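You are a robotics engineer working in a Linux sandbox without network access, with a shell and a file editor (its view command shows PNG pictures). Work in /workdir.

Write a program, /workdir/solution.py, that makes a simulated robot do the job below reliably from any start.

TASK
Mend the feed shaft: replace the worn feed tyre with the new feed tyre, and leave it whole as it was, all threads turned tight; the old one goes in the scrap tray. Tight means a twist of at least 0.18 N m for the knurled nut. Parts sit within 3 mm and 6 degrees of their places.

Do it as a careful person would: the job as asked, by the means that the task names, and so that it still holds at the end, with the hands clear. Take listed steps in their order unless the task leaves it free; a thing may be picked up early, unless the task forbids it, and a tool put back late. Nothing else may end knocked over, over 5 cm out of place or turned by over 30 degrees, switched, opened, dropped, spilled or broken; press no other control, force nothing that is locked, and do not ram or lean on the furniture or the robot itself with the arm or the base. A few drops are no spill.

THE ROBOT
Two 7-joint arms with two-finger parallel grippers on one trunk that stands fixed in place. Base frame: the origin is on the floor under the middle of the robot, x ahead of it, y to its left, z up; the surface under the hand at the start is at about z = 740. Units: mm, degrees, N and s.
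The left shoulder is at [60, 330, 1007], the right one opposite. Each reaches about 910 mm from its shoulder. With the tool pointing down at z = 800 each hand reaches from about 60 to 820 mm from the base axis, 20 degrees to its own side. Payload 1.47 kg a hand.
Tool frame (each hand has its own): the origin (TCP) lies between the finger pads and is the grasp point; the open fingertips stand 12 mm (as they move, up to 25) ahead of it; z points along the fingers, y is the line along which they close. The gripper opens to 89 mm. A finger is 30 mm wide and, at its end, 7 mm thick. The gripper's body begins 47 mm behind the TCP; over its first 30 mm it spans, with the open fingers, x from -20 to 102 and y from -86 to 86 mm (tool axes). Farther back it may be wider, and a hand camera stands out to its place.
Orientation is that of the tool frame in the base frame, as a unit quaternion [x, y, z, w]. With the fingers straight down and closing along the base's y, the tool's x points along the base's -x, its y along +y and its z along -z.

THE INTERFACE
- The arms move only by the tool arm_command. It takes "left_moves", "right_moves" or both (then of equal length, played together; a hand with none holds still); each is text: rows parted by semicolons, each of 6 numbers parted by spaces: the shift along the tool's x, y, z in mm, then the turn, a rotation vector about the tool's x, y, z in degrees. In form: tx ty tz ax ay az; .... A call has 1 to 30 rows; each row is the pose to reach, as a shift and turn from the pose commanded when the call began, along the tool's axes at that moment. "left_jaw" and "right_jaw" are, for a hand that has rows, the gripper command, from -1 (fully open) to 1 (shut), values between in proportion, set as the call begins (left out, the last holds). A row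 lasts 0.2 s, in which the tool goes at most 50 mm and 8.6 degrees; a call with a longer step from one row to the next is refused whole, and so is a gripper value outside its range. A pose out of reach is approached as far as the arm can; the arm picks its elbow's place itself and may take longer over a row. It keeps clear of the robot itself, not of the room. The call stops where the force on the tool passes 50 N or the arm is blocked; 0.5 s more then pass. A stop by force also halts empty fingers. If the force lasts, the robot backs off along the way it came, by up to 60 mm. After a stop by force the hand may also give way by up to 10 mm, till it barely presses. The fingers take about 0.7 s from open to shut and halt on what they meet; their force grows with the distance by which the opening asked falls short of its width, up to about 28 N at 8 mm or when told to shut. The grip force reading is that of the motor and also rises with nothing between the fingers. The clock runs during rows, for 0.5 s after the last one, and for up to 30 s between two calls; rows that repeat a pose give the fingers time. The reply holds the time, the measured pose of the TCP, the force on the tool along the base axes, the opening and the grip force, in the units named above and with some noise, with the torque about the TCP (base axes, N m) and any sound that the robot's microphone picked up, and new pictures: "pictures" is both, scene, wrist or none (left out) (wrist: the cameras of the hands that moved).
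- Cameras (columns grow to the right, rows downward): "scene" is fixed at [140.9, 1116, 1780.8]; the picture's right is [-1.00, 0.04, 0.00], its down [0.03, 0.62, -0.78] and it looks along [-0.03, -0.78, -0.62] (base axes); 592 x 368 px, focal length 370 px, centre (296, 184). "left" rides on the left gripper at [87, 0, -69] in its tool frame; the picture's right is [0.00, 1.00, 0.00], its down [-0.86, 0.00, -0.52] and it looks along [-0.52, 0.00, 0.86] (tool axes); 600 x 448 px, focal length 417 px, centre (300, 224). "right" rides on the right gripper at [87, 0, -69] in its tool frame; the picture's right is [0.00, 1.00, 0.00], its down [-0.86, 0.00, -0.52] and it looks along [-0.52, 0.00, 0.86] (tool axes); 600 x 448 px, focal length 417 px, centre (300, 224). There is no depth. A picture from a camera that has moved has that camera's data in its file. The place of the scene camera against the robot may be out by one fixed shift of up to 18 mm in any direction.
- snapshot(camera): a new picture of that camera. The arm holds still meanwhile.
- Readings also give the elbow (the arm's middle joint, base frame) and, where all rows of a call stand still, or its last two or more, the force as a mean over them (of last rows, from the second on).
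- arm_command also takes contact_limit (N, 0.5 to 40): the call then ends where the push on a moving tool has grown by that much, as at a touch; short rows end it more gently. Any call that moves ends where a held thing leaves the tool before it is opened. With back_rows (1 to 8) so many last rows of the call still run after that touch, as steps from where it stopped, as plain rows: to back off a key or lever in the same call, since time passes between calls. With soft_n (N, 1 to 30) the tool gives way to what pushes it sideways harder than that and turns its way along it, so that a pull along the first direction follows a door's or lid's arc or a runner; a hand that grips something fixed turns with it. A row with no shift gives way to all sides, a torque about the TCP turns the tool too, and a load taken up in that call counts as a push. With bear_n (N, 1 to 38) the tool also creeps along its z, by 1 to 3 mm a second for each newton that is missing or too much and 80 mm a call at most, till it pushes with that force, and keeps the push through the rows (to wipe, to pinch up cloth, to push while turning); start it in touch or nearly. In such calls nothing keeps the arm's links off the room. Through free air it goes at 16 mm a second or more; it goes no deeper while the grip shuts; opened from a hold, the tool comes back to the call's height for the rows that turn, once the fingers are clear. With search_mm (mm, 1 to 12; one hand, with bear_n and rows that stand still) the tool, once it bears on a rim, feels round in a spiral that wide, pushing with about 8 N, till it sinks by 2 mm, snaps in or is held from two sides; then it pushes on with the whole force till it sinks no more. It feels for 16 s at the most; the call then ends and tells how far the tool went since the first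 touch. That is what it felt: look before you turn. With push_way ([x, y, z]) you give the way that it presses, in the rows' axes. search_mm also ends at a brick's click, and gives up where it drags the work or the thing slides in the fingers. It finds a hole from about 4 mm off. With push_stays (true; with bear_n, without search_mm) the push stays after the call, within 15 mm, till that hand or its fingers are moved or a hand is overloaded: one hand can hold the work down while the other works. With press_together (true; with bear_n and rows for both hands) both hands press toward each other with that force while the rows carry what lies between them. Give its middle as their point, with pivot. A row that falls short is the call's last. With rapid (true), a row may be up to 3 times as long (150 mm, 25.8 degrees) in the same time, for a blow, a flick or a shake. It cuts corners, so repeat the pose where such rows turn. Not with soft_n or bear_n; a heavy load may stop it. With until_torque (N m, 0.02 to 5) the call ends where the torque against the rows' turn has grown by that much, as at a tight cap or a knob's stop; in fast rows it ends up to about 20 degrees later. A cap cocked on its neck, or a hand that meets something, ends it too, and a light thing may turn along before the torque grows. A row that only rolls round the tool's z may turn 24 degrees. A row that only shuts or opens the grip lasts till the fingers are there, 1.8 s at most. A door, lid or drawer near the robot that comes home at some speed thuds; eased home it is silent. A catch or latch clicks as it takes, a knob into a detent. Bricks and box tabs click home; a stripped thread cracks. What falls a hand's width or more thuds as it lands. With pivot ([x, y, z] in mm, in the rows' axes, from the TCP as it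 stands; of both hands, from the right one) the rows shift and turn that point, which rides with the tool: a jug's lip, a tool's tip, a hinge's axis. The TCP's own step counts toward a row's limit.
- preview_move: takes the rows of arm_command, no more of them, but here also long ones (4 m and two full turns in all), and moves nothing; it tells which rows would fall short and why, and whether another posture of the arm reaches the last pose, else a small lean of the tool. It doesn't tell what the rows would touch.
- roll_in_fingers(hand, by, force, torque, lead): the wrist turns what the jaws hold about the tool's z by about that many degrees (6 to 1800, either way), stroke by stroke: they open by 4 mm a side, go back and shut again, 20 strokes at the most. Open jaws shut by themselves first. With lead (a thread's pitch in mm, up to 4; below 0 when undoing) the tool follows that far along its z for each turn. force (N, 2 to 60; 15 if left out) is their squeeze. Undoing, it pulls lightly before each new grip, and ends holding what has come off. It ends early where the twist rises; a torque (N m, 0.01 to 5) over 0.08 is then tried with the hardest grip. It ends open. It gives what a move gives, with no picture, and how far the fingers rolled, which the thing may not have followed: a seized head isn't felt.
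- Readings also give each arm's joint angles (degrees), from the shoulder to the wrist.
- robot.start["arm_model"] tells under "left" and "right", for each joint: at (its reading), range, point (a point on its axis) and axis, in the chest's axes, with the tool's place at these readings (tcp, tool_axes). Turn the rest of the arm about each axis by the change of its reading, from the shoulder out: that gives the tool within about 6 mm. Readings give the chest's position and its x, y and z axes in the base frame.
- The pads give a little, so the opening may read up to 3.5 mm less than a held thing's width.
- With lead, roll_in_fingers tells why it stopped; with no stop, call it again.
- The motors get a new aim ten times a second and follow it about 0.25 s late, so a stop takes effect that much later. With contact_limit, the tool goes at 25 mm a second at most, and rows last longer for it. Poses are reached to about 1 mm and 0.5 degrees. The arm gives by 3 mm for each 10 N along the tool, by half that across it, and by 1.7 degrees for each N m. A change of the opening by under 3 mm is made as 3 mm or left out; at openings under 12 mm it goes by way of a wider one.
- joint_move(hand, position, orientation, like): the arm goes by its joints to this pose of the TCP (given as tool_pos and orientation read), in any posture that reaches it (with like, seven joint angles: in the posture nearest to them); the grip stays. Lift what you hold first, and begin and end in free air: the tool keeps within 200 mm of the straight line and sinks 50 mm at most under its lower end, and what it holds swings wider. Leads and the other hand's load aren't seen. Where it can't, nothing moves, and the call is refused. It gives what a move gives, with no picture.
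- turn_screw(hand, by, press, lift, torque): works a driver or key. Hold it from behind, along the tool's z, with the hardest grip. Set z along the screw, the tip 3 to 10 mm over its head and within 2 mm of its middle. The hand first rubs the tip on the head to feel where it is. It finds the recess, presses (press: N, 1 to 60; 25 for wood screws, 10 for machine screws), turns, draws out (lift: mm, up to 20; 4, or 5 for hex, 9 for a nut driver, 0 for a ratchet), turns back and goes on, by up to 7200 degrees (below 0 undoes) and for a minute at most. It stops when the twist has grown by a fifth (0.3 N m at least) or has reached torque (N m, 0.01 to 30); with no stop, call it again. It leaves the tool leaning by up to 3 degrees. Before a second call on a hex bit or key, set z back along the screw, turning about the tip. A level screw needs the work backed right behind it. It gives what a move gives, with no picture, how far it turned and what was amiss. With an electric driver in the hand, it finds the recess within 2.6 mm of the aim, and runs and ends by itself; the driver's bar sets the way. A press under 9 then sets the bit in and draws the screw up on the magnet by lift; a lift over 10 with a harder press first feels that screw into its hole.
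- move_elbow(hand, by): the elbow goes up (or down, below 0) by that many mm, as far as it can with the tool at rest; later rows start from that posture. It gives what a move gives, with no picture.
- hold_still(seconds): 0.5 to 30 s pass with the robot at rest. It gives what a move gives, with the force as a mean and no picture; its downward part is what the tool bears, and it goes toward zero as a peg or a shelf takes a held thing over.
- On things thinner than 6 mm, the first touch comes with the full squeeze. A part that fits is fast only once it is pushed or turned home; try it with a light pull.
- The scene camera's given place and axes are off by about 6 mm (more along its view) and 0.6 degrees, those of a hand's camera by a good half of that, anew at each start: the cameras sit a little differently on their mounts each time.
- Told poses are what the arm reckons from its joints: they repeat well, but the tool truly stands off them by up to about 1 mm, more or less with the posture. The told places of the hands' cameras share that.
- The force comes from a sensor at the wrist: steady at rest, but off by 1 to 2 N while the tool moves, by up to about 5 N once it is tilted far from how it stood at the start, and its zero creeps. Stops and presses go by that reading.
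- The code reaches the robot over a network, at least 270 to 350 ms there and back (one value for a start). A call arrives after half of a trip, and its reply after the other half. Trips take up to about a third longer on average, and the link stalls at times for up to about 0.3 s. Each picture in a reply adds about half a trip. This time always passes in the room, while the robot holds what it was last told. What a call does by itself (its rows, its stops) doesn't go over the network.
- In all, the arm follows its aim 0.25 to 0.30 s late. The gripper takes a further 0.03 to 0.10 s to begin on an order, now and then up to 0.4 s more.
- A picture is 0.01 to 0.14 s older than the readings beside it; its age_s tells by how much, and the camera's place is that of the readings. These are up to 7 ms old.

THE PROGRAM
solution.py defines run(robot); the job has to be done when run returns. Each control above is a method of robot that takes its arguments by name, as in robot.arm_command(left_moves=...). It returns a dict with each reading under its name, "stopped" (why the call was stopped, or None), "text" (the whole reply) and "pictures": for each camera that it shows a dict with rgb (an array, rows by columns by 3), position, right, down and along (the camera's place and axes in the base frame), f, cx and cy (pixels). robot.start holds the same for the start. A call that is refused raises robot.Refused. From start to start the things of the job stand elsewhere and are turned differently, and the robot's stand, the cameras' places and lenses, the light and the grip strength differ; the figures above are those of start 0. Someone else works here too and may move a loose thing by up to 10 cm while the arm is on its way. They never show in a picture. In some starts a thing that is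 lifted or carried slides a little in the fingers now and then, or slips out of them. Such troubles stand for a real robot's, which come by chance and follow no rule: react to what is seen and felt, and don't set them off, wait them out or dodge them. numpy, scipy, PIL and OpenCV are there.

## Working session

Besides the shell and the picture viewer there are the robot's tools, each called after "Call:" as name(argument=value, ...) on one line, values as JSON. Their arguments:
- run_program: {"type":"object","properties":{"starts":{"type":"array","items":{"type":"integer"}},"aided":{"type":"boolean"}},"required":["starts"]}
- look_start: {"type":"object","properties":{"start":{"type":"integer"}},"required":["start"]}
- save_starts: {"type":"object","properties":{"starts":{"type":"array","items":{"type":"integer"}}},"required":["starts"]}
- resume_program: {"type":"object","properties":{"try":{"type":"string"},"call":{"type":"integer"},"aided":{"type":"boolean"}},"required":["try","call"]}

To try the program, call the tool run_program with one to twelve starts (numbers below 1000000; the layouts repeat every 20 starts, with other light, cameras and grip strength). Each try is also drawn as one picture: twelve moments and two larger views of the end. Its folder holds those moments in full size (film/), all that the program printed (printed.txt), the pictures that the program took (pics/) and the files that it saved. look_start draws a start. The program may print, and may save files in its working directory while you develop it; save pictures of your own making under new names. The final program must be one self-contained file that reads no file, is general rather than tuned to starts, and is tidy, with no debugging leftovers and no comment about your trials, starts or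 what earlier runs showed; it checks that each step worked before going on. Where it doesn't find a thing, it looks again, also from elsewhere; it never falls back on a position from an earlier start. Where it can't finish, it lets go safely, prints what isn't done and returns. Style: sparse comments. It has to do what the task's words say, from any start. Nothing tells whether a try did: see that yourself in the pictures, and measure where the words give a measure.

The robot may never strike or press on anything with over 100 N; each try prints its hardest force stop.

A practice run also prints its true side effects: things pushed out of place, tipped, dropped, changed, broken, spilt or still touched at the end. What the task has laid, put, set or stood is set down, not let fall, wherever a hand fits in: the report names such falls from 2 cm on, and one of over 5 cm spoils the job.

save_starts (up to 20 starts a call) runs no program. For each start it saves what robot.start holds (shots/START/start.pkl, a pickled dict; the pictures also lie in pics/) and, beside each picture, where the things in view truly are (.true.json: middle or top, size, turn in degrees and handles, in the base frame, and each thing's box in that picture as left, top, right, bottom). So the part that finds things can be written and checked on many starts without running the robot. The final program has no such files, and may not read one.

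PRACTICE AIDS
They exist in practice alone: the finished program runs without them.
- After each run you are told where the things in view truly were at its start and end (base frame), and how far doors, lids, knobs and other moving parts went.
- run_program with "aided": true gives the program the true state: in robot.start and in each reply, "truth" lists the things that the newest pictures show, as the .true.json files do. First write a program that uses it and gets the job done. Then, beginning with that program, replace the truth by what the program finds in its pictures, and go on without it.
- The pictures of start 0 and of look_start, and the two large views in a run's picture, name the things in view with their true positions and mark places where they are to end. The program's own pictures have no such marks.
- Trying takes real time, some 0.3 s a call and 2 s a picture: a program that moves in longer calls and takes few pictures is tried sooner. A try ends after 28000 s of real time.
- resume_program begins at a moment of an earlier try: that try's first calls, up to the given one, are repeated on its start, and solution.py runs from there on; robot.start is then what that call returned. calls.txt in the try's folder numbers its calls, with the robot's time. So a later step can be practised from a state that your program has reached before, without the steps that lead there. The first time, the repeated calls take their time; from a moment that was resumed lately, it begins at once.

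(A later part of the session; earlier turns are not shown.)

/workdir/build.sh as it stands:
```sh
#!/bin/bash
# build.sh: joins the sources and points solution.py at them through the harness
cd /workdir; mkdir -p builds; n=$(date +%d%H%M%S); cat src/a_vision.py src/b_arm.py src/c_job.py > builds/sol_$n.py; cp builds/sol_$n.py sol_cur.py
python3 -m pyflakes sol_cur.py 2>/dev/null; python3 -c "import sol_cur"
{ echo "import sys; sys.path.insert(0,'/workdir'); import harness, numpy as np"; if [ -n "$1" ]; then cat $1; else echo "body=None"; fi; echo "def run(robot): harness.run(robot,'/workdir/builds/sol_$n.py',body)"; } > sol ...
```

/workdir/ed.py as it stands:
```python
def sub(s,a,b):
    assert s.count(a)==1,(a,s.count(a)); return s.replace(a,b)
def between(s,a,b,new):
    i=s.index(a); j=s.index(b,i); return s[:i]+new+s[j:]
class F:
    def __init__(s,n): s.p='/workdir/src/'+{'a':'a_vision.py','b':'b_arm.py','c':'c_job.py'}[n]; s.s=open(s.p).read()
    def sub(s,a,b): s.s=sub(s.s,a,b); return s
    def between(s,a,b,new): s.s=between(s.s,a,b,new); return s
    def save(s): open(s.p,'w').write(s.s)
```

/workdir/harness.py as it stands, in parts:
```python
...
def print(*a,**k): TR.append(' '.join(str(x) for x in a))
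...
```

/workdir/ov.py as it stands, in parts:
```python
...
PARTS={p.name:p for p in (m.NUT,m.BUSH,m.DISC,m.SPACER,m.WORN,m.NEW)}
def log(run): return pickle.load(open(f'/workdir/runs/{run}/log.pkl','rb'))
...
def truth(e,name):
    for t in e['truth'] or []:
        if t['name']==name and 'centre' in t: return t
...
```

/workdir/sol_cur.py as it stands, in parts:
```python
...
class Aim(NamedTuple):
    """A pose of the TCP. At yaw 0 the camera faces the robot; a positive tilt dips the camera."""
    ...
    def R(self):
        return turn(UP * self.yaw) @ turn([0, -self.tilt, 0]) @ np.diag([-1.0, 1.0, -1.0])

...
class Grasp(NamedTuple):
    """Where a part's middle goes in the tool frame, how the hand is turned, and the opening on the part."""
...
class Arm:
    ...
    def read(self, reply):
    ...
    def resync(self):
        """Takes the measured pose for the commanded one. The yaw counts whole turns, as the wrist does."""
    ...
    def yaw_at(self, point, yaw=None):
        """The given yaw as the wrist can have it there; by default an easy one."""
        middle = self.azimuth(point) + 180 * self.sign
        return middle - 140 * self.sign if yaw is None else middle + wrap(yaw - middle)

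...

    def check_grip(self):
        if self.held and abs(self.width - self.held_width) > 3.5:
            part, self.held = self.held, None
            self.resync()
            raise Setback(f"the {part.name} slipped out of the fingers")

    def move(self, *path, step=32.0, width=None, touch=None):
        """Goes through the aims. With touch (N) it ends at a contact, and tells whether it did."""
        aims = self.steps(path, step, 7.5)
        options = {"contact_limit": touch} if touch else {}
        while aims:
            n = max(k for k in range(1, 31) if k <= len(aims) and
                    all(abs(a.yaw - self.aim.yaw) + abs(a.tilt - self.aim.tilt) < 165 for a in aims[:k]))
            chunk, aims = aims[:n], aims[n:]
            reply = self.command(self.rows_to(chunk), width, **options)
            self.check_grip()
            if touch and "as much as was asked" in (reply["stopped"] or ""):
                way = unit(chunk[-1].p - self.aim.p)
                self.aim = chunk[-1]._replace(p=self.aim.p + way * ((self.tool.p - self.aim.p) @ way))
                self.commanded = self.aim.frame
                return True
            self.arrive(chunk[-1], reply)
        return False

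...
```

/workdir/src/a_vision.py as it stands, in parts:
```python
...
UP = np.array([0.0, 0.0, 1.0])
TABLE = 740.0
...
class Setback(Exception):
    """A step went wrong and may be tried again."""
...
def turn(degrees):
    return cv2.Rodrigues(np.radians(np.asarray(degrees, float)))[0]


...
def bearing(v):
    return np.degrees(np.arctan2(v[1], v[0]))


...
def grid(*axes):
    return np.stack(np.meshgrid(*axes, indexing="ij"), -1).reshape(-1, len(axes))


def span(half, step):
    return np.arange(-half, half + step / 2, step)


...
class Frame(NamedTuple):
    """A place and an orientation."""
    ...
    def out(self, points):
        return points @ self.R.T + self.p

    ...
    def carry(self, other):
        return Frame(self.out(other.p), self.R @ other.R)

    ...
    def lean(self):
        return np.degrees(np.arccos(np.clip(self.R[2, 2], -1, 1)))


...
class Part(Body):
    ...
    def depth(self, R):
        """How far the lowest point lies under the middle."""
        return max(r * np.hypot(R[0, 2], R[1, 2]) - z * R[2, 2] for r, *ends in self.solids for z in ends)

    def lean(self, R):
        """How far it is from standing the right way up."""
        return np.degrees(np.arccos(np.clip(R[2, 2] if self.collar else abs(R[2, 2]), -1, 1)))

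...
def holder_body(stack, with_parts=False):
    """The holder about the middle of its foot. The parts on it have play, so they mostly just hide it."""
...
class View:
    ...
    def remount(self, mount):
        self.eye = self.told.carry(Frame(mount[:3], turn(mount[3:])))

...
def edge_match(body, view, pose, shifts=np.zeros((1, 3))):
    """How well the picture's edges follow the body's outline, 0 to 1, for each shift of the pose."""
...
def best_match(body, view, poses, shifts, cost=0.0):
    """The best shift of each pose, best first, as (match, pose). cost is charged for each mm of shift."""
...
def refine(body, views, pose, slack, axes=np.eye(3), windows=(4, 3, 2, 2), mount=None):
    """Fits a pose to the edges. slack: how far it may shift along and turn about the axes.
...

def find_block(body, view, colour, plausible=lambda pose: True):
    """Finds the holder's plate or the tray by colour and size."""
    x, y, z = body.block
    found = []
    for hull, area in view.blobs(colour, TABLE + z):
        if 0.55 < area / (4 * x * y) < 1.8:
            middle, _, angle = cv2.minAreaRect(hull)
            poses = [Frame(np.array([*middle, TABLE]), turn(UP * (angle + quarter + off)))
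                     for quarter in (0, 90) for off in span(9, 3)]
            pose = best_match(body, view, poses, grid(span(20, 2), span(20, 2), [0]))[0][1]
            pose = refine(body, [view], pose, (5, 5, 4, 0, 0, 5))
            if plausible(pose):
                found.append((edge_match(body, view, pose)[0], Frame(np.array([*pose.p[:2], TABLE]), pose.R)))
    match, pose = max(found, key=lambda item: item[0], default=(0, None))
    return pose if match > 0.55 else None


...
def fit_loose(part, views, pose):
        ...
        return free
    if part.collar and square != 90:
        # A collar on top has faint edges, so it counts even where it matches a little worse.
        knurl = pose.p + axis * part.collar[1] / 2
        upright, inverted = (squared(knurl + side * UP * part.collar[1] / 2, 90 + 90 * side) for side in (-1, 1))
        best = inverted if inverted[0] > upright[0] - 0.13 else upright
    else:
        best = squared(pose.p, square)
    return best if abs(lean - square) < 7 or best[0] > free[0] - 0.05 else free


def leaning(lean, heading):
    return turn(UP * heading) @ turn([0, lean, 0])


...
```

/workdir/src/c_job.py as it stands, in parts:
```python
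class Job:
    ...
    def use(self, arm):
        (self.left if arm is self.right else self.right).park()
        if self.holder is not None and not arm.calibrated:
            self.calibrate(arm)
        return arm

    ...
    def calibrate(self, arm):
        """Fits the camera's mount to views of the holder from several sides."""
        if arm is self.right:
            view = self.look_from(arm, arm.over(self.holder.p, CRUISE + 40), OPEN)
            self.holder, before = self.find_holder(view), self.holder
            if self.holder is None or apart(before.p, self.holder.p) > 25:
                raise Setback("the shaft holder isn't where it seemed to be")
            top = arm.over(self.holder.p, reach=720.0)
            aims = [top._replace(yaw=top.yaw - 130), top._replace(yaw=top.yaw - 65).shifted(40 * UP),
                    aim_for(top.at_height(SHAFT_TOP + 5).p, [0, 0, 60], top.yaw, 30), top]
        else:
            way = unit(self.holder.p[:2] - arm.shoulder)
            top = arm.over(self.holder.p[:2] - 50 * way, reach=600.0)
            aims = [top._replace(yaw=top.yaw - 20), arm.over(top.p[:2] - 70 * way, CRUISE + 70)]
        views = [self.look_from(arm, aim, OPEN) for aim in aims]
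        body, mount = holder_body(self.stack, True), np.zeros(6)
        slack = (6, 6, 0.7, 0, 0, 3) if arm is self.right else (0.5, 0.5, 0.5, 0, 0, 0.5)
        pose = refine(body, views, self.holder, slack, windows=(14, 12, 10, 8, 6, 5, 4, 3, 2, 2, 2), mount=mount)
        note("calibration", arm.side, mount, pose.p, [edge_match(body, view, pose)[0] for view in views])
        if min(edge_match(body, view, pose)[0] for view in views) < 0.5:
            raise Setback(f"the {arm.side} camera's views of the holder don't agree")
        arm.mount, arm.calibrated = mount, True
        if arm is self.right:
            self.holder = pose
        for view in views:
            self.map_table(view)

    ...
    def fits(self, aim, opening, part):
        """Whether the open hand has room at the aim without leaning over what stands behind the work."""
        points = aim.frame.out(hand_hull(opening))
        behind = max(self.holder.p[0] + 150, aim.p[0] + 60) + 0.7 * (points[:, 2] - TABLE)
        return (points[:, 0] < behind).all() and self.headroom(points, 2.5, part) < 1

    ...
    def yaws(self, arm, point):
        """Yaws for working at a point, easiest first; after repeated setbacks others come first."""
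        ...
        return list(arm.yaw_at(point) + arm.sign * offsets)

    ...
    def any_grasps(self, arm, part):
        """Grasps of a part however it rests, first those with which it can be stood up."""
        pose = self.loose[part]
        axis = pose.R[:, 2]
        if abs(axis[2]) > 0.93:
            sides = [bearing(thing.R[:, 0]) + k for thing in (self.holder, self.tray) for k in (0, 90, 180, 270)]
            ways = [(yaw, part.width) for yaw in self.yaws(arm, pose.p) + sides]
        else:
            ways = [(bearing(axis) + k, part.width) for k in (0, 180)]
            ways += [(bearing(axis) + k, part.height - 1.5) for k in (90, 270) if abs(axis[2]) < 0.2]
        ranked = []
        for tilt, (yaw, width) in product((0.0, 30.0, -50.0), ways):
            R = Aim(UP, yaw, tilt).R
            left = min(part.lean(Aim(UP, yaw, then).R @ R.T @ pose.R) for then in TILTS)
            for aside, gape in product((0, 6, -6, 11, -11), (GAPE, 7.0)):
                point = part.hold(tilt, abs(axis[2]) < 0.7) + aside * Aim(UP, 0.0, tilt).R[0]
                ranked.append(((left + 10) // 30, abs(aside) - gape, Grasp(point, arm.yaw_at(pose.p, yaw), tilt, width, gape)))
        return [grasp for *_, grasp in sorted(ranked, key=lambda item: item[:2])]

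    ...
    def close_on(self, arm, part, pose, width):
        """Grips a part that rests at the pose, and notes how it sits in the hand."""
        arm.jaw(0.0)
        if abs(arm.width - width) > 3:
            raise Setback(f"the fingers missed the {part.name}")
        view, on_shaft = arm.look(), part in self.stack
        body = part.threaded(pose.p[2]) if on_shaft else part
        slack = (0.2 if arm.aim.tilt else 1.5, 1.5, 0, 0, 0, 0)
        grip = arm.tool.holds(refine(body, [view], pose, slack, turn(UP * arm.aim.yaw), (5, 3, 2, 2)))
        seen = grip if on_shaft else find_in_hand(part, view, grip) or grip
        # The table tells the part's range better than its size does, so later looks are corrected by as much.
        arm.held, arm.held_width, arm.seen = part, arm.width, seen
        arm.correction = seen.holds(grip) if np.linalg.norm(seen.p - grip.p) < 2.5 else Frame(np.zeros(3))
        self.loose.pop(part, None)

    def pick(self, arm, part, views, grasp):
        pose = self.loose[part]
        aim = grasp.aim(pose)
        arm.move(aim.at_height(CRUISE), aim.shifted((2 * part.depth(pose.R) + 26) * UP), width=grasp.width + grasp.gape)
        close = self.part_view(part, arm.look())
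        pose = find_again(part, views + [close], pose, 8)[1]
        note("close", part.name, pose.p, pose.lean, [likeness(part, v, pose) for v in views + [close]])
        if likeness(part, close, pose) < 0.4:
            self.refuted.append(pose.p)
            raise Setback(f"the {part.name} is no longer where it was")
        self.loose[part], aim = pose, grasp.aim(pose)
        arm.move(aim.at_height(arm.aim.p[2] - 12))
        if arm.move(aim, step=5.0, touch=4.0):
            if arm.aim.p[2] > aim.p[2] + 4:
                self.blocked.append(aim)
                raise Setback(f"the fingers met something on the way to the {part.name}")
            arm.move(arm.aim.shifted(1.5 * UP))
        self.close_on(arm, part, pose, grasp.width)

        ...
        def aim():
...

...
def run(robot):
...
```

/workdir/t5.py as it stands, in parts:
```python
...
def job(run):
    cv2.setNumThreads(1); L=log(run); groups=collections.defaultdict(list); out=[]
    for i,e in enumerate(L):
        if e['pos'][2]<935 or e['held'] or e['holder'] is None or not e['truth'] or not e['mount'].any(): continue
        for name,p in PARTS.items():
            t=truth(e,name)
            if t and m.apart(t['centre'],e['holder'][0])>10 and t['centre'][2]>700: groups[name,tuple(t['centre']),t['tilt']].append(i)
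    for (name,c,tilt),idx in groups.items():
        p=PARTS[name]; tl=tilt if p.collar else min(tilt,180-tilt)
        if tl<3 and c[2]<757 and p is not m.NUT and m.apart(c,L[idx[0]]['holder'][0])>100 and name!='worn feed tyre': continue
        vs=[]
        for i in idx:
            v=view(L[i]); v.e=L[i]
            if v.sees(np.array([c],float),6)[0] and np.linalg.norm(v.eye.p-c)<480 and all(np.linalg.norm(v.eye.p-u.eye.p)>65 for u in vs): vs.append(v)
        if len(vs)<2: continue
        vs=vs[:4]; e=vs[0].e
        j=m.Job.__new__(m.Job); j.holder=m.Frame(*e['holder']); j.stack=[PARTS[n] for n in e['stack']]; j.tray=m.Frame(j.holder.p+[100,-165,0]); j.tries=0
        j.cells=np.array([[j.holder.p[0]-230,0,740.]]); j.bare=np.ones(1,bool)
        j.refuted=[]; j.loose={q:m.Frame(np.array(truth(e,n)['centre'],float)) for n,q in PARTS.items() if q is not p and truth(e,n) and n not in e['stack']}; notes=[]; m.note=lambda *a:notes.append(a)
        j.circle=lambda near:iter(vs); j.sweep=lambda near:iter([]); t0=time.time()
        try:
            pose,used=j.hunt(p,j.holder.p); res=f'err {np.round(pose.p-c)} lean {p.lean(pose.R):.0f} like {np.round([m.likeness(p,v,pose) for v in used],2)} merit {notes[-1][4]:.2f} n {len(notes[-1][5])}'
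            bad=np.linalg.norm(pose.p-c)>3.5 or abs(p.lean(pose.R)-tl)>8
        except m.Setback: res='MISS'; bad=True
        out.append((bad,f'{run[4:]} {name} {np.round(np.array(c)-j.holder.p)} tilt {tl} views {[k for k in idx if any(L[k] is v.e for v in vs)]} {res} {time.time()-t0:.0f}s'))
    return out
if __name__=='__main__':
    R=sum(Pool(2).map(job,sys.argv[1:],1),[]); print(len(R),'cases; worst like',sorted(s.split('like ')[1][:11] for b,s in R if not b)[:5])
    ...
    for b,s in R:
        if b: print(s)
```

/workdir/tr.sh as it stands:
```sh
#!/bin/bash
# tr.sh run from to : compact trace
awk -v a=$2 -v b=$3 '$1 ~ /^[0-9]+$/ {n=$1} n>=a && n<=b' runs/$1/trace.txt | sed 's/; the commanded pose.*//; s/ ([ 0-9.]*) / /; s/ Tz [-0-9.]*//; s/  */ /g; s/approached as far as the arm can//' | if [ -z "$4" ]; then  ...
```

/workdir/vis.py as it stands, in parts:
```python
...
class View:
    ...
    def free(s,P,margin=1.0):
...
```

```bash
cd /workdir && grep -E "calibration" runs/016_start*/trace.txt | cut -c1-200; grep -E "twist" runs/016_start*/trace.txt | cut -c1-80; ./tr.sh 016_start19 118 235 | grep -v "preview"
```

```text
runs/016_start0/trace.txt:       * calibration right [-1.99  1.31  9.29 -0.02  0.28 -0.23] [605.15  39.91 739.96] [0.81 0.76 0.82 0.83]
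runs/016_start0/trace.txt:       * calibration left [ 1.67 -2.98 -6.18 -0.21  0.19  0.25] [605.13  39.53 739.96] [0.89 0.89]
runs/016_start17/trace.txt:       * calibration right [ 3.12  0.8   4.45 -0.21  0.02  0.26] [ 551.5  -112.04  738.95] [0.17 0.52 0.82 0.79]
runs/016_start17/trace.txt:       * calibration right [ 4.73  0.71  4.34 -0.18 -0.21  0.44] [ 551.71 -111.28  738.8 ] [0.24 0.5  0.82 0.78]
runs/016_start17/trace.txt:       * calibration right [ 3.    1.    4.12 -0.23  0.01  0.25] [ 551.48 -112.07  738.96] [0.16 0.55 0.83 0.78]
runs/016_start17/trace.txt:       * calibration right [ 2.58  1.1   4.59 -0.21  0.22  0.06] [ 551.78 -112.07  738.84] [0.17 0.53 0.83 0.79]
runs/016_start17/trace.txt:       * calibration right [ 3.61  0.58  4.96 -0.24 -0.11  0.4 ] [ 551.75 -112.06  738.63] [0.18 0.55 0.82 0.79]
runs/016_start17/trace.txt:       * calibration right [ 4.59  1.07  4.32 -0.2  -0.22  0.41] [ 551.67 -111.29  739.11] [0.24 0.52 0.82 0.78]
runs/016_start17/trace.txt:       * calibration right [ 4.22  0.86  4.43 -0.2  -0.18  0.41] [ 551.62 -111.52  738.95] [0.22 0.53 0.83 0.77]
runs/016_start17/trace.txt:       * calibration right [ 5.84  2.92  4.96 -0.25 -0.07  0.38] [ 554.12 -110.1   740.07] [0.83 0.78 0.82 0.79]
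runs/016_start18/trace.txt:       * calibration right [-2.32 -4.77 -0.52  0.36  0.29  0.08] [ 555.08 -109.93  740.56] [0.78 0.79 0.83 0.78]
runs/016_start19/trace.txt:       * calibration right [-3.13 -0.15 -0.41  0.08 -0.21  0.16] [ 553.85 -159.6   741.13] [0.83 0.8  0.8  0.77]
runs/016_start0/trace.txt:       * twist 0.24
runs/016_start17/trace.txt:       * twist 0.24
runs/016_start17/trace.txt:       * twist 0.27
runs/016_start18/trace.txt:       * twist 0.17
runs/016_start18/trace.txt:       * twist 0.22
runs/016_start18/trace.txt:       * twist 0.27
runs/016_start19/trace.txt:       * twist 0.22
runs/016_start19/trace.txt:       * twist 0.26
 118 236.0 r set_down>rise>move [630.8, -328.8, 942.0] w52.4 
 119 237.8 r set_down>rise>move [631.1, -328.3, 941.7] w52.4 
 120 238.9 r locate>look_from>move [637.7, -331.7, 941.8] w70.4 
 121 look#28 right locate>look_from>look [worn feed tyre [638.0, -334.0, 756.0] tilt 0 yaw -109.0]
 122 242.5 r locate>look_from>move [554.9, 106.0, 942.4] w70.4 
 123 look#29 right locate>look_from>look [brass thumb nut [585.0, 240.0, 540.0] tilt 0 yaw -90.0]
 124 244.6 r circle>look_from>move [534.5, 68.8, 977.1] w88.8 
 125 look#30 right circle>look_from>look
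 126 248.8 r circle>look_from>move [533.8, 70.0, 976.4] w88.8 
 127 look#31 right circle>look_from>look
 * hunted new feed tyre [602.02 141.88 756.28] 0.0 0.91 [0.86 0.96]
 129 254.8 r fetch>pick>move [595.5, 141.9, 826.0] w52.8 
 130 look#32 right fetch>pick>look [brass thumb nut [585.0, 190.0, 540.0] tilt 0 yaw -90.0] [brass thumb nut [585.0, 240.0, 540.0] tilt 0 yaw -90.0]
 * close new feed tyre [601.26 144.58 757.84] 17.76 [1. 0.98 0.93]
 131 256.6 r fetch>pick>move [594.6, 143.9, 812.8] w52.8 
 132 259.1 r fetch>pick>move [594.0, 144.9, 776.5] w52.8 
 133 260.9 r pick>close_on>jaw [593.7, 144.7, 776.6] w42.4 
!!!!!! setback: the fingers missed the new feed tyre
 134 262.2 r recover>jaw [593.8, 144.7, 776.6] w50.4 
 135 264.3 r recover>rise>move [593.9, 144.5, 941.7] w50.4 
 136 266.1 r recover>rise>move [553.2, 108.5, 941.7] w50.4 
 137 267.7 r locate>look_from>move [556.6, 105.6, 941.8] w70.4 
 138 look#33 right locate>look_from>look [brass thumb nut [585.0, 190.0, 540.0] tilt 0 yaw -90.0] [brass thumb nut [585.0, 240.0, 540.0] tilt 0 yaw -90.0]
 139 269.8 r circle>look_from>move [511.5, 94.1, 976.5] w88.8 
 140 look#34 right circle>look_from>look
 141 273.9 r circle>look_from>move [511.3, 95.0, 977.3] w88.8 
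 142 look#35 right circle>look_from>look
 * hunted new feed tyre [601.15 144.41 758.38] 17.91 0.83 [0.97 0.99]
 * shift right [ 3.5 0. 19.9] 1.2 30.0 38.8 14.0
 164 287.7 r shift>pick>move [593.7, 144.2, 837.2] w52.8 
 165 look#36 right shift>pick>look [brass thumb nut [585.0, 190.0, 540.0] tilt 0 yaw -90.0] [brass thumb nut [585.0, 240.0, 540.0] tilt 0 yaw -90.0]
 * close new feed tyre [601.41 144.58 757.64] 17.66 [0.98 0.97 0.92]
 166 289.4 r shift>pick>move [594.0, 145.0, 825.8] w52.8 
 167 292.3 r shift>pick>move [594.7, 145.4, 777.0] w52.8 
 168 294.1 r pick>close_on>jaw [594.5, 145.4, 777.1] w42.4 
!!!!!! setback: the fingers missed the new feed tyre
 169 296.0 r recover>jaw [594.5, 145.4, 777.1] w50.4 
 170 298.1 r recover>rise>move [594.6, 143.7, 942.1] w50.4 
 171 299.9 r recover>rise>move [554.3, 107.6, 942.6] w50.4 
 172 300.9 r locate>look_from>move [556.9, 104.9, 941.2] w70.4 
 173 look#37 right locate>look_from>look [brass thumb nut [585.0, 190.0, 540.0] tilt 0 yaw -90.0] [brass thumb nut [585.0, 240.0, 540.0] tilt 0 yaw -90.0]
 174 303.6 r circle>look_from>move [537.5, 65.3, 976.6] w88.8 
 175 look#38 right circle>look_from>look
 176 307.6 r circle>look_from>move [537.8, 65.7, 977.2] w88.8 
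 177 look#39 right circle>look_from>look
 178 311.3 r circle>look_from>move [538.0, 65.7, 977.4] w88.8 
 179 look#40 right circle>look_from>look
 * hunted new feed tyre [601.35 141.04 758.04] 0.0 0.84 [0.77 0. 0.91]
 190 320.0 r fetch>pick>move [603.4, 134.3, 827.9] w52.8 
 191 look#41 right fetch>pick>look [brass thumb nut [585.0, 190.0, 540.0] tilt 0 yaw -90.0] [brass thumb nut [585.0, 240.0, 540.0] tilt 0 yaw -90.0]
 * close new feed tyre [601.16 144.9 758.12] 17.77 [0.86 0.98 0.96]
 192 321.8 r fetch>pick>move [603.5, 137.9, 814.6] w52.8 
 193 324.2 r fetch>pick>move [603.5, 138.5, 776.3] w52.8 
 194 325.5 r pick>close_on>jaw [603.3, 138.7, 777.1] w40.0 
 195 look#42 right pick>close_on>look [new feed tyre [602.0, 145.0, 757.0] tilt 18 yaw -163.0] [brass thumb nut [585.0, 190.0, 540.0] tilt 0 yaw -90.0] [brass thumb nut [
 * in hand new feed tyre [ 3.43 0.19 20.18] [-0.42 0.03 0.48] 0.1 0.96
 196 328.8 r thread_on>carry>move [594.5, 93.3, 810.3] w40.0 right hand out of reach, : row 7 (row 7: the arm is stretched; short by 3.0 mm and 4.0 degrees)
!!!!!! setback: the right arm fell short of its aim: out of reach
 205 333.4 r put_aside>carry>move [585.4, 84.7, 807.6] w40.0 
 206 336.6 r put_aside>set_down>move [586.7, 84.0, 775.1] w40.0 TOUCH row 12 
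 * set down new feed tyre [585.51 84.76 755.07] 1.68
 207 337.9 r set_down>release>jaw [586.7, 84.1, 775.1] w53.6 
 208 339.9 r set_down>rise>move [585.8, 84.0, 941.4] w53.6 
 209 341.4 r set_down>rise>move [578.7, 78.1, 942.5] w53.6 
 210 343.3 r rise>refold>move [436.8, -32.3, 1049.2] w53.6 
 211 348.2 r set_down>rise>refold [437.1, -33.2, 1050.2] w53.6 
 212 350.1 r locate>look_from>move [578.2, 79.1, 942.7] w69.6 
 213 look#43 right locate>look_from>look [new feed tyre [587.0, 85.0, 752.0] tilt 0 yaw -135.0] [brass thumb nut [585.0, 190.0, 540.0] tilt 0 yaw -90.0] [brass thumb nut 
 215 354.2 r fetch>pick>move [580.7, 90.5, 820.5] w52.8 
 216 look#44 right fetch>pick>look [brass thumb nut [585.0, 190.0, 540.0] tilt 0 yaw -90.0] [brass thumb nut [585.0, 240.0, 540.0] tilt 0 yaw -90.0]
 * close new feed tyre [586.01 85.06 752. ] 0.0 [0.98 0.93]
 217 355.9 r fetch>pick>move [581.1, 89.8, 808.9] w52.8 
 218 358.4 r fetch>pick>move [580.3, 89.9, 770.0] w52.8 
 219 360.2 r pick>close_on>jaw [580.6, 89.6, 770.5] w38.8 
 220 look#45 right pick>close_on>look [new feed tyre [586.0, 85.0, 752.0] tilt 0 yaw -135.0] [brass thumb nut [585.0, 190.0, 540.0] tilt 0 yaw -90.0] [brass thumb nut [58
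 * in hand new feed tyre [ 3.65 -0.01 17.69] [ 0.43 -1.35 -1.84] 0.05 0.84
 221 365.9 r thread_on>carry>move [546.9, -158.9, 931.1] w38.8 
 222 look#46 right fit>thread_on>look [new feed tyre [553.0, -162.0, 912.0] tilt 0 yaw -114.0]
 * in hand new feed tyre [ 3.47 -0.23 18.27] [-0.18 -0.22 0.57] 0.16 0.82
 * holder [ 553.44 -159.41 741.13] -179.9 [0.75 0.92]
 223 367.7 r thread_on>settle>move [546.6, -157.9, 920.3] w38.8 
 224 368.8 r thread_on>settle>move [546.6, -158.4, 920.4] w38.8 
 225 369.9 r thread_on>settle>move [546.6, -158.4, 920.4] w38.8 
 226 371.0 r thread_on>settle>move [545.6, -157.7, 921.4] w38.8 
 227 372.8 r fit>thread_on>move [546.4, -157.6, 917.3] w38.8 TOUCH row 5 (
 * RIM [ 0.32 0.24 157.24]
 228 377.8 r fit>thread_on>press [547.7, -157.8, 901.4] w38.8 the right tool went since the first touch: [1.3, -0.2, -16.0] | stopped in row 2 (right hand): it sank and b
 229 379.1 r fit>slide_down>move [547.8, -157.8, 901.4] w38.8 TOUCH row 2 (
 * lowered new feed tyre 76.49
 230 380.6 r slide_down>centre_in_play>move [549.1, -157.5, 903.9] w38.8 
 231 382.1 r slide_down>centre_in_play>move [547.3, -157.6, 904.7] w38.8 
 * play 1.67 0.51
 232 383.6 r slide_down>centre_in_play>move [548.5, -156.4, 904.9] w38.8 
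 233 385.1 r slide_down>centre_in_play>move [548.3, -158.3, 904.7] w38.8 
 * play 1.77 0.47
 234 386.1 r centre_in_play>settle>move [548.1, -157.9, 904.5] w38.8 
 235 387.2 r centre_in_play>settle>move [548.0, -157.3, 904.7] w38.8 
```

```bash
cd /workdir && cat > e2.py <<'EOF'
from ed import *
a=F('a')
a.sub('''def find_block(body,''','''def fit_mount(body, views, pose, slack):
    """The body's pose and the camera's mount on which views from several sides agree."""
    shifts = grid(span(18, 1.5), span(18, 1.5), span(8, 8))
    starts = [best_match(body, view, [pose], shifts)[0][1] for view in views]
    offsets = [refine(body, [view], start, (4, 4, 4, 0, 0, 3)).p - pose.p for view, start in zip(views, starts)]
    rows = np.vstack([np.c_[np.eye(3), -view.eye.R] for view in views])
    prior = np.diag(np.r_[slack[:3], 4.0, 4.0, 4.0] ** -2)
    moved = np.linalg.solve(rows.T @ rows + prior, rows.T @ np.concatenate(offsets))
    pose, mount = Frame(pose.p + moved[:3] * [1, 1, 0], pose.R), np.r_[moved[3:], 0.0, 0.0, 0.0]
    for view in views:
        view.remount(mount)
    return refine(body, views, pose, slack, windows=(10, 8, 6, 5, 4, 3, 2, 2, 2), mount=mount), mount


def find_block(body,''')
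a.save()
c=F('c')
c.sub('''        body, mount = holder_body(self.stack, True), np.zeros(6)
''','''        body = holder_body(self.stack, True)
''')
c.sub('''        pose = refine(body, views, self.holder, slack, windows=(14, 12, 10, 8, 6, 5, 4, 3, 2, 2, 2), mount=mount)
''','''        pose, mount = fit_mount(body, views, self.holder, slack)
''')
c.save()
EOF
python3 e2.py; ./build.sh; cat > t8.py <<'EOF'
# calibration basin
import sys,os,time
from ov import *
from multiprocessing import Pool
def job(run):
    cv2.setNumThreads(1); L=log(run); out=[]; rng=np.random.default_rng(1)
    for hand,n in(('right',4),('left',2)):
        es=[e for e in L if 'calibrate' in e['tag'] and e['hand']==hand or '<listcomp>>look_from' in e['tag'] and e['hand']==hand and not e['mount'].any()]
        if hand=='right': es=es[1:5]
        else: es=es[:2]
        if len(es)<n: continue
        ref=None
        for k in range(4):
            off=rng.normal(0,4,3)*(k>0); ang=rng.normal(0,.3,3)*(k>0); vs=[]
            for e in es:
                v=view(e,np.zeros(6)); v.told=v.told.carry(m.Frame(-off,m.turn(-ang))); v.remount(np.zeros(6)); vs.append(v)
            H=m.Frame(*es[0]['holder']); body=m.holder_body([PARTS[n] for n in es[0]['stack']],True); t0=time.time()
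            if hand=='right': H=m.Frame(H.p+(vs[-1].told.R@-off)*[1,1,0],H.R)
            pose,mount=m.fit_mount(body,vs,H,(6,6,.7,0,0,3) if hand=='right' else (.5,.5,.5,0,0,.5))
            mt=min(m.edge_match(body,v,pose)[0] for v in vs)
            if k==0: ref=pose.p; out.append(f'{run} {hand} {pose.p} {mount} {mt:.2f} {time.time()-t0:.1f}s')
            elif mt<0.65 or np.abs(pose.p-ref).max()>0.7: out.append(f'    BAD {off} {pose.p-ref} {mt:.2f}')
    return out
if __name__=='__main__':
    for o in Pool(2).map(job,sys.argv[1:],1): print('\n'.join(o))
EOF
time python3 t8.py 016_start{0,17,18,19} 015_start{1,4,7,10,11,12,13,14} 013_start{1,3,9,16}
```

```text
016_start0 right [605.15  39.91 739.96] [-2.    1.32  9.29 -0.02  0.29 -0.23] 0.76 0.6s
016_start0 left [605.2   39.48 739.96] [ 1.69 -2.9  -6.14 -0.21  0.18  0.25] 0.89 0.1s
016_start17 right [ 554.11 -110.27  740.18] [ 5.64  2.84  5.01 -0.27 -0.01  0.28] 0.76 0.6s
016_start18 right [ 555.08 -109.93  740.56] [-2.33 -4.77 -0.53  0.36  0.29  0.08] 0.78 0.5s
016_start19 right [ 553.85 -159.6   741.13] [-3.14 -0.15 -0.41  0.08 -0.21  0.16] 0.77 0.5s
015_start1 right [ 504.95 -110.19  740.07] [ 1.46 -3.46  3.42  0.22 -0.07 -0.23] 0.77 0.5s
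015_start1 left [ 505.29 -109.8   740.05] [ 0.6   0.89 -4.73  0.4  -0.39 -0.35] 0.76 0.2s
015_start4 right [555.   -60.26 740.17] [-0.58 -1.2  -0.41 -0.11  0.14 -0.07] 0.76 0.5s
015_start4 left [554.89 -60.11 740.11] [ 0.04  3.84 -7.86  0.14  0.33 -0.03] 0.74 0.2s
015_start7 right [ 505.61 -110.46  740.77] [-0.2  -0.13 -1.42  0.39 -0.5  -0.02] 0.81 0.5s
015_start7 left [ 504.82 -110.16  740.78] [ 1.97 -1.36  2.08 -0.46 -0.33  0.14] 0.78 0.2s
015_start10 right [ 604.98 -109.58  740.34] [-0.02 -3.48 -2.58  0.08  0.06  0.06] 0.81 0.6s
015_start10 left [ 605.22 -109.76  740.38] [-1.44 -3.45  1.96 -0.11  0.27 -0.36] 0.80 0.2s
015_start11 right [ 505.35 -160.26  740.69] [ 1.33 -0.82  4.12  0.12  0.08  0.26] 0.79 0.5s
015_start11 left [ 505.53 -160.31  740.67] [-2.08  1.28  0.22  0.25 -0.06 -0.31] 0.79 0.2s
015_start12 right [454.    -8.68 741.03] [-3.59  1.63 -8.36 -0.16  0.22  0.07] 0.78 0.5s
015_start12 left [454.14  -8.91 741.  ] [-2.39  2.52 -2.96  0.19  0.1  -0.34] 0.77 0.2s
015_start13 right [504.87 -60.4  740.7 ] [-1.28  1.38  4.11  0.22  0.04 -0.33] 0.77 0.5s
015_start13 left [505.43 -60.65 740.73] [ 3.76 -6.68 -4.89  0.26  0.34 -0.27] 0.82 0.2s
015_start14 right [555.   -10.32 740.73] [-0.22  4.    3.51  0.67 -0.13  0.13] 0.79 0.5s
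015_start14 left [554.93 -10.75 740.7 ] [ 2.88  4.02 -0.85  0.18  0.28  0.17] 0.75 0.2s
013_start1 right [ 505.26 -109.93  740.24] [ 1.97 -3.81  3.6   0.09 -0.13 -0.1 ] 0.78 0.5s
013_start3 right [554.9   -9.75 740.06] [-1.99 -0.79  5.96  0.11  0.03  0.1 ] 0.79 0.5s
013_start9 right [503.86  -9.13 739.94] [ 0.2  -3.42 -0.62 -0.41  0.07 -0.09] 0.78 0.5s
013_start16 right [604.89  -9.69 740.14] [-1.82  0.83 -0.34  0.18  0.03 -0.16] 0.78 0.5s
real	0m21.301s
user	0m38.259s
sys	0m3.379s
```

```bash
cd /workdir && cat > e3.py <<'EOF'
from ed import *
a=F('a')
a.sub('''    return best if abs(lean - square) < 7 or best[0] > free[0] - 0.05 else free
''','''    on_table = abs(best[1].p[2] - part.depth(best[1].R) - TABLE) < 0.1
    return best if abs(lean - square) < 7 or best[0] + 0.05 * on_table > free[0] else free
''')
a.save()
b=F('b')
b.between('    def check_grip(self):','    def move(self',
'''    def check_grip(self):
        part = self.held
        if part and abs(self.width - self.held_width) > 3.5:
            self.held, self.held_width = part if self.width > 9.5 else None, self.width
            self.resync()
            raise Setback(f"the {part.name} {'turned in' if self.held else 'slipped out of'} the fingers")

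''')
b.save()
c=F('c')
c.between('''        if abs(axis[2]) > 0.93:''','''        ranked = []''',
'''        sides = [bearing(thing.R[:, 0]) + k for thing in (self.holder, self.tray) for k in (0, 90, 180, 270)]
        ways = [(bearing(axis) + k, part.width) for k in (0, 180) if abs(axis[2]) < 0.99]
        ways += [(bearing(axis) + k, part.height - 1.5) for k in (90, 270) if abs(axis[2]) < 0.2]
        for yaw in self.yaws(arm, pose.p) + sides:
            skew = abs(Aim(UP, yaw).R[:, 1] @ axis)
            ways += [(yaw, part.width + 0.7 * skew * part.height)] * int(skew < 0.35)
''')
c.sub('''ranked.append(((left + 10) // 30, abs(aside) - gape, Grasp(point, arm.yaw_at(pose.p, yaw), tilt, width, gape)))''',
'''grasp = Grasp(point, arm.yaw_at(pose.p, yaw), tilt, width, gape)
                ranked.append(((left + 10) // 30, abs(aside) - gape + 3 * max(width - part.width - 1, 0), grasp))''')
c.sub('''        if abs(arm.width - width) > 3:
''','''        if not min(width, part.width) - 3 < arm.width < width + 3:
''')
c.sub('''        self.loose[part], aim = pose, grasp.aim(pose)
''','''        planned, self.loose[part], aim = self.loose[part], pose, grasp.aim(pose)
        if part.lean(planned.R.T @ pose.R) > 15:
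            raise Setback(f"the {part.name} doesn't lie as it seemed to")
''')
c.save()
EOF
python3 e3.py; ./build.sh; python3 - <<'EOF'
s=open('/workdir/t5.py').read()
s=s.replace("            bad=np.linalg","""            j.loose[p]=pose; A=m.Arm.__new__(m.Arm); A.sign=-1; A.shoulder=np.array([60.,-330]); tr=truth(e,'scrap tray')
            if tr: j.tray=m.Frame(np.array([*tr['centre'][:2],740.]),m.turn(m.UP*tr['yaw']))
            j.loose={q:(P if q is p else m.Frame(P.p,m.leaning(truth(e,q.name)['tilt'],0))) for q,P in j.loose.items()}
            gs=j.any_grasps(A,p); ok=[k for k,g in enumerate(gs) if j.fits(g.aim(pose),g.width+g.gape,p)]; res=f'grasps {len(ok)}/{len(gs)} first {ok and (ok[0],gs[ok[0]].tilt,gs[ok[0]].gape)} '+res
            pickle.dump((j.holder,j.tray,[q.name for q in j.stack],{q.name:P for q,P in j.loose.items()},name),open(f'v/case_{run[9:]}_{name.split()[-1]}_{int(c[0])}.pkl','wb'))
            bad=np.linalg""")
s=s.replace("        if b: print(s)","        if b or 'grasps 0' in s or 'first (0,' not in s: print(s)")
open('/workdir/t5.py','w').write(s)
EOF
time python3 t5.py 015_start{1,4,7,10,11,12,13,14} 016_start19
```

```text
35 cases; worst like ['[0.58 0.57]', '[0.72 0.67]', '[0.73 0.71]', '[0.75 0.7 ]', '[0.75 0.73]']
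['0.58 n 4', '0.66 n 2', '0.72 n 2', '0.72 n 2', '0.72 n 3', '0.72 n 4', '0.73 n 2', '0.75 n 2', '0.75 n 3', '0.76 n 3', '0.77 n 2', '0.77 n 3', '0.79 n 2', '0.79 n 3', '0.81 n 2', '0.82 n 3', '0.84 n 2', '0.85 n 2', '0.86 n 2', '0.87 n 2', '0.89 n 2', '0.90 n 2', '0.92 n 2', '0.94 n 2', '0.94 n 2', '0.94 n 2', '0.95 n 2', '0.95 n 2', '0.95 n 2', '0.96 n 2', '1.00 n 2']
start1 brass bush [39. 25. 29.] tilt 0 views [28, 29, 46, 54] grasps 28/600 first (27, 30.0, 14.0) err [ 0. -0. -0.] lean 0 like [0.97 0.94] merit 0.95 n 2 3s
start1 long spacer [-28. 237.   8.] tilt 90 views [46, 47, 65, 73] grasps 111/240 first (1, 30.0, 14.0) err [0. 1. 1.] lean 90 like [0.72 0.67] merit 0.72 n 3 2s
start1 worn feed tyre [  5. -77.  20.] tilt 90 views [51, 52, 56, 57] grasps 0/360 first [] err [-0. -0. -0.] lean 90 like [0.81 0.73] merit 0.77 n 2 4s
start7 brass bush [-46.  68.   9.] tilt 90 views [34, 46, 93, 119] grasps 0/180 first [] err [ 0. -0.  1.] lean 90 like [0.58 0.57] merit 0.58 n 4 5s
start7 guide disc [  1. 137.  15.] tilt 90 views [43, 46] grasps 55/240 first (7, 30.0, 14.0) err [ 1.  0. -3.] lean 90 like [0.76 0.56] merit 0.66 n 2 2s
start7 worn feed tyre [-22. -83.  11.] tilt 0 views [57, 58, 60] grasps 100/600 first (11, 0.0, 14.0) err [-0.  0.  0.] lean 0 like [0.94 0.93] merit 0.94 n 2 5s
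start7 new feed tyre [ 1. 50. 33.] tilt 0 views [71, 72] grasps 96/600 first (24, 30.0, 14.0) err [ 1. -1.  1.] lean 0 like [0.98 0.94] merit 0.96 n 2 4s
start7 long spacer [ -7. -44.  34.] tilt 0 views [87, 88, 93] grasps 61/600 first (31, 30.0, 14.0) err [ 0. -0. -0.] lean 0 like [0.95 0.92] merit 0.94 n 2 3s
start10 knurled nut [ 4. 40. 29.] tilt 0 views [16, 17, 34, 35] grasps 42/600 first (25, 30.0, 14.0) err [0. 0. 1.] lean 0 like [0.98 0.85] merit 0.92 n 2 15s
start10 brass bush [  4. 102.  10.] tilt 90 views [31, 34, 35, 37] grasps 114/180 first (1, 30.0, 14.0) err [-0. -0.  1.] lean 90 like [0.77 0.63] merit 0.72 n 4 6s
start10 long spacer [15. 84.  8.] tilt 90 views [61, 64, 65, 75] grasps 7/180 first (127, 0.0, 14.0) err [0. 1. 1.] lean 90 like [0.79 0.67] merit 0.73 n 2 2s
start10 worn feed tyre [ 183. -102.   20.] tilt 90 views [69, 72, 80, 81] grasps 77/360 first (1, 30.0, 14.0) err [ 0.  1. -0.] lean 90 like [0.75 0.7 ] merit 0.72 n 2 3s
start11 knurled nut [-45. -79.   6.] tilt 180 views [16, 17, 19, 32] grasps 96/600 first (11, 30.0, 14.0) err [ 0. -0.  0.] lean 180 like [0.76 0.7 ] merit 0.75 n 3 24s
start11 long spacer [191.  18.   9.] tilt 80 views [55, 56, 70, 71] MISS 2s
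start12 guide disc [  3. -88.   5.] tilt 0 views [77, 78, 80] grasps 25/600 first (12, 0.0, 14.0) err [-1.  0.  0.] lean 0 like [1. 1.] merit 1.00 n 2 3s
start12 long spacer [-41. -78.   7.] tilt 90 views [77, 78, 80] grasps 4/240 first (70, 30.0, 7.0) err [-2.  0.  1.] lean 90 like [0.76 0.74] merit 0.79 n 3 3s
start13 guide disc [ 14. -90.   5.] tilt 0 views [35, 36, 38] grasps 66/600 first (9, 0.0, 14.0) err [ 1. -1.  0.] lean 0 like [0.99 0.91] merit 0.95 n 2 2s
start13 long spacer [-17. -30.  34.] tilt 0 views [42, 43, 52, 55] grasps 14/600 first (153, -50.0, 14.0) err [-0. -1.  1.] lean 0 like [0.94 0.85] merit 0.90 n 2 2s
start13 worn feed tyre [ 33. -73.  11.] tilt 0 views [49, 50, 52, 55] grasps 0/600 first [] err [ 1. -1.  0.] lean 0 like [0.91 0.82] merit 0.86 n 2 4s
start14 knurled nut [32. -3. 32.] tilt 40 views [16, 17] grasps 128/300 first (0, 0.0, 14.0) err [148. -22. -23.] lean 46 like [0.67 0.62] merit 0.49 n 2 16s
start14 knurled nut [33. -2. 32.] tilt 41 views [29, 36, 39, 55] grasps 220/330 first (0, 0.0, 14.0) err [142. 187. -19.] lean 43 like [0.71 0.68] merit 0.56 n 4 30s
start19 new feed tyre [ 50. 305.  16.] tilt 18 views [29, 31, 40] grasps 512/600 first (0, 0.0, 14.0) err [-1. -3. -1.] lean 0 like [0.97 0.76] merit 0.86 n 2 3s
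real	2m15.301s
user	4m18.011s
sys	0m3.067s
```

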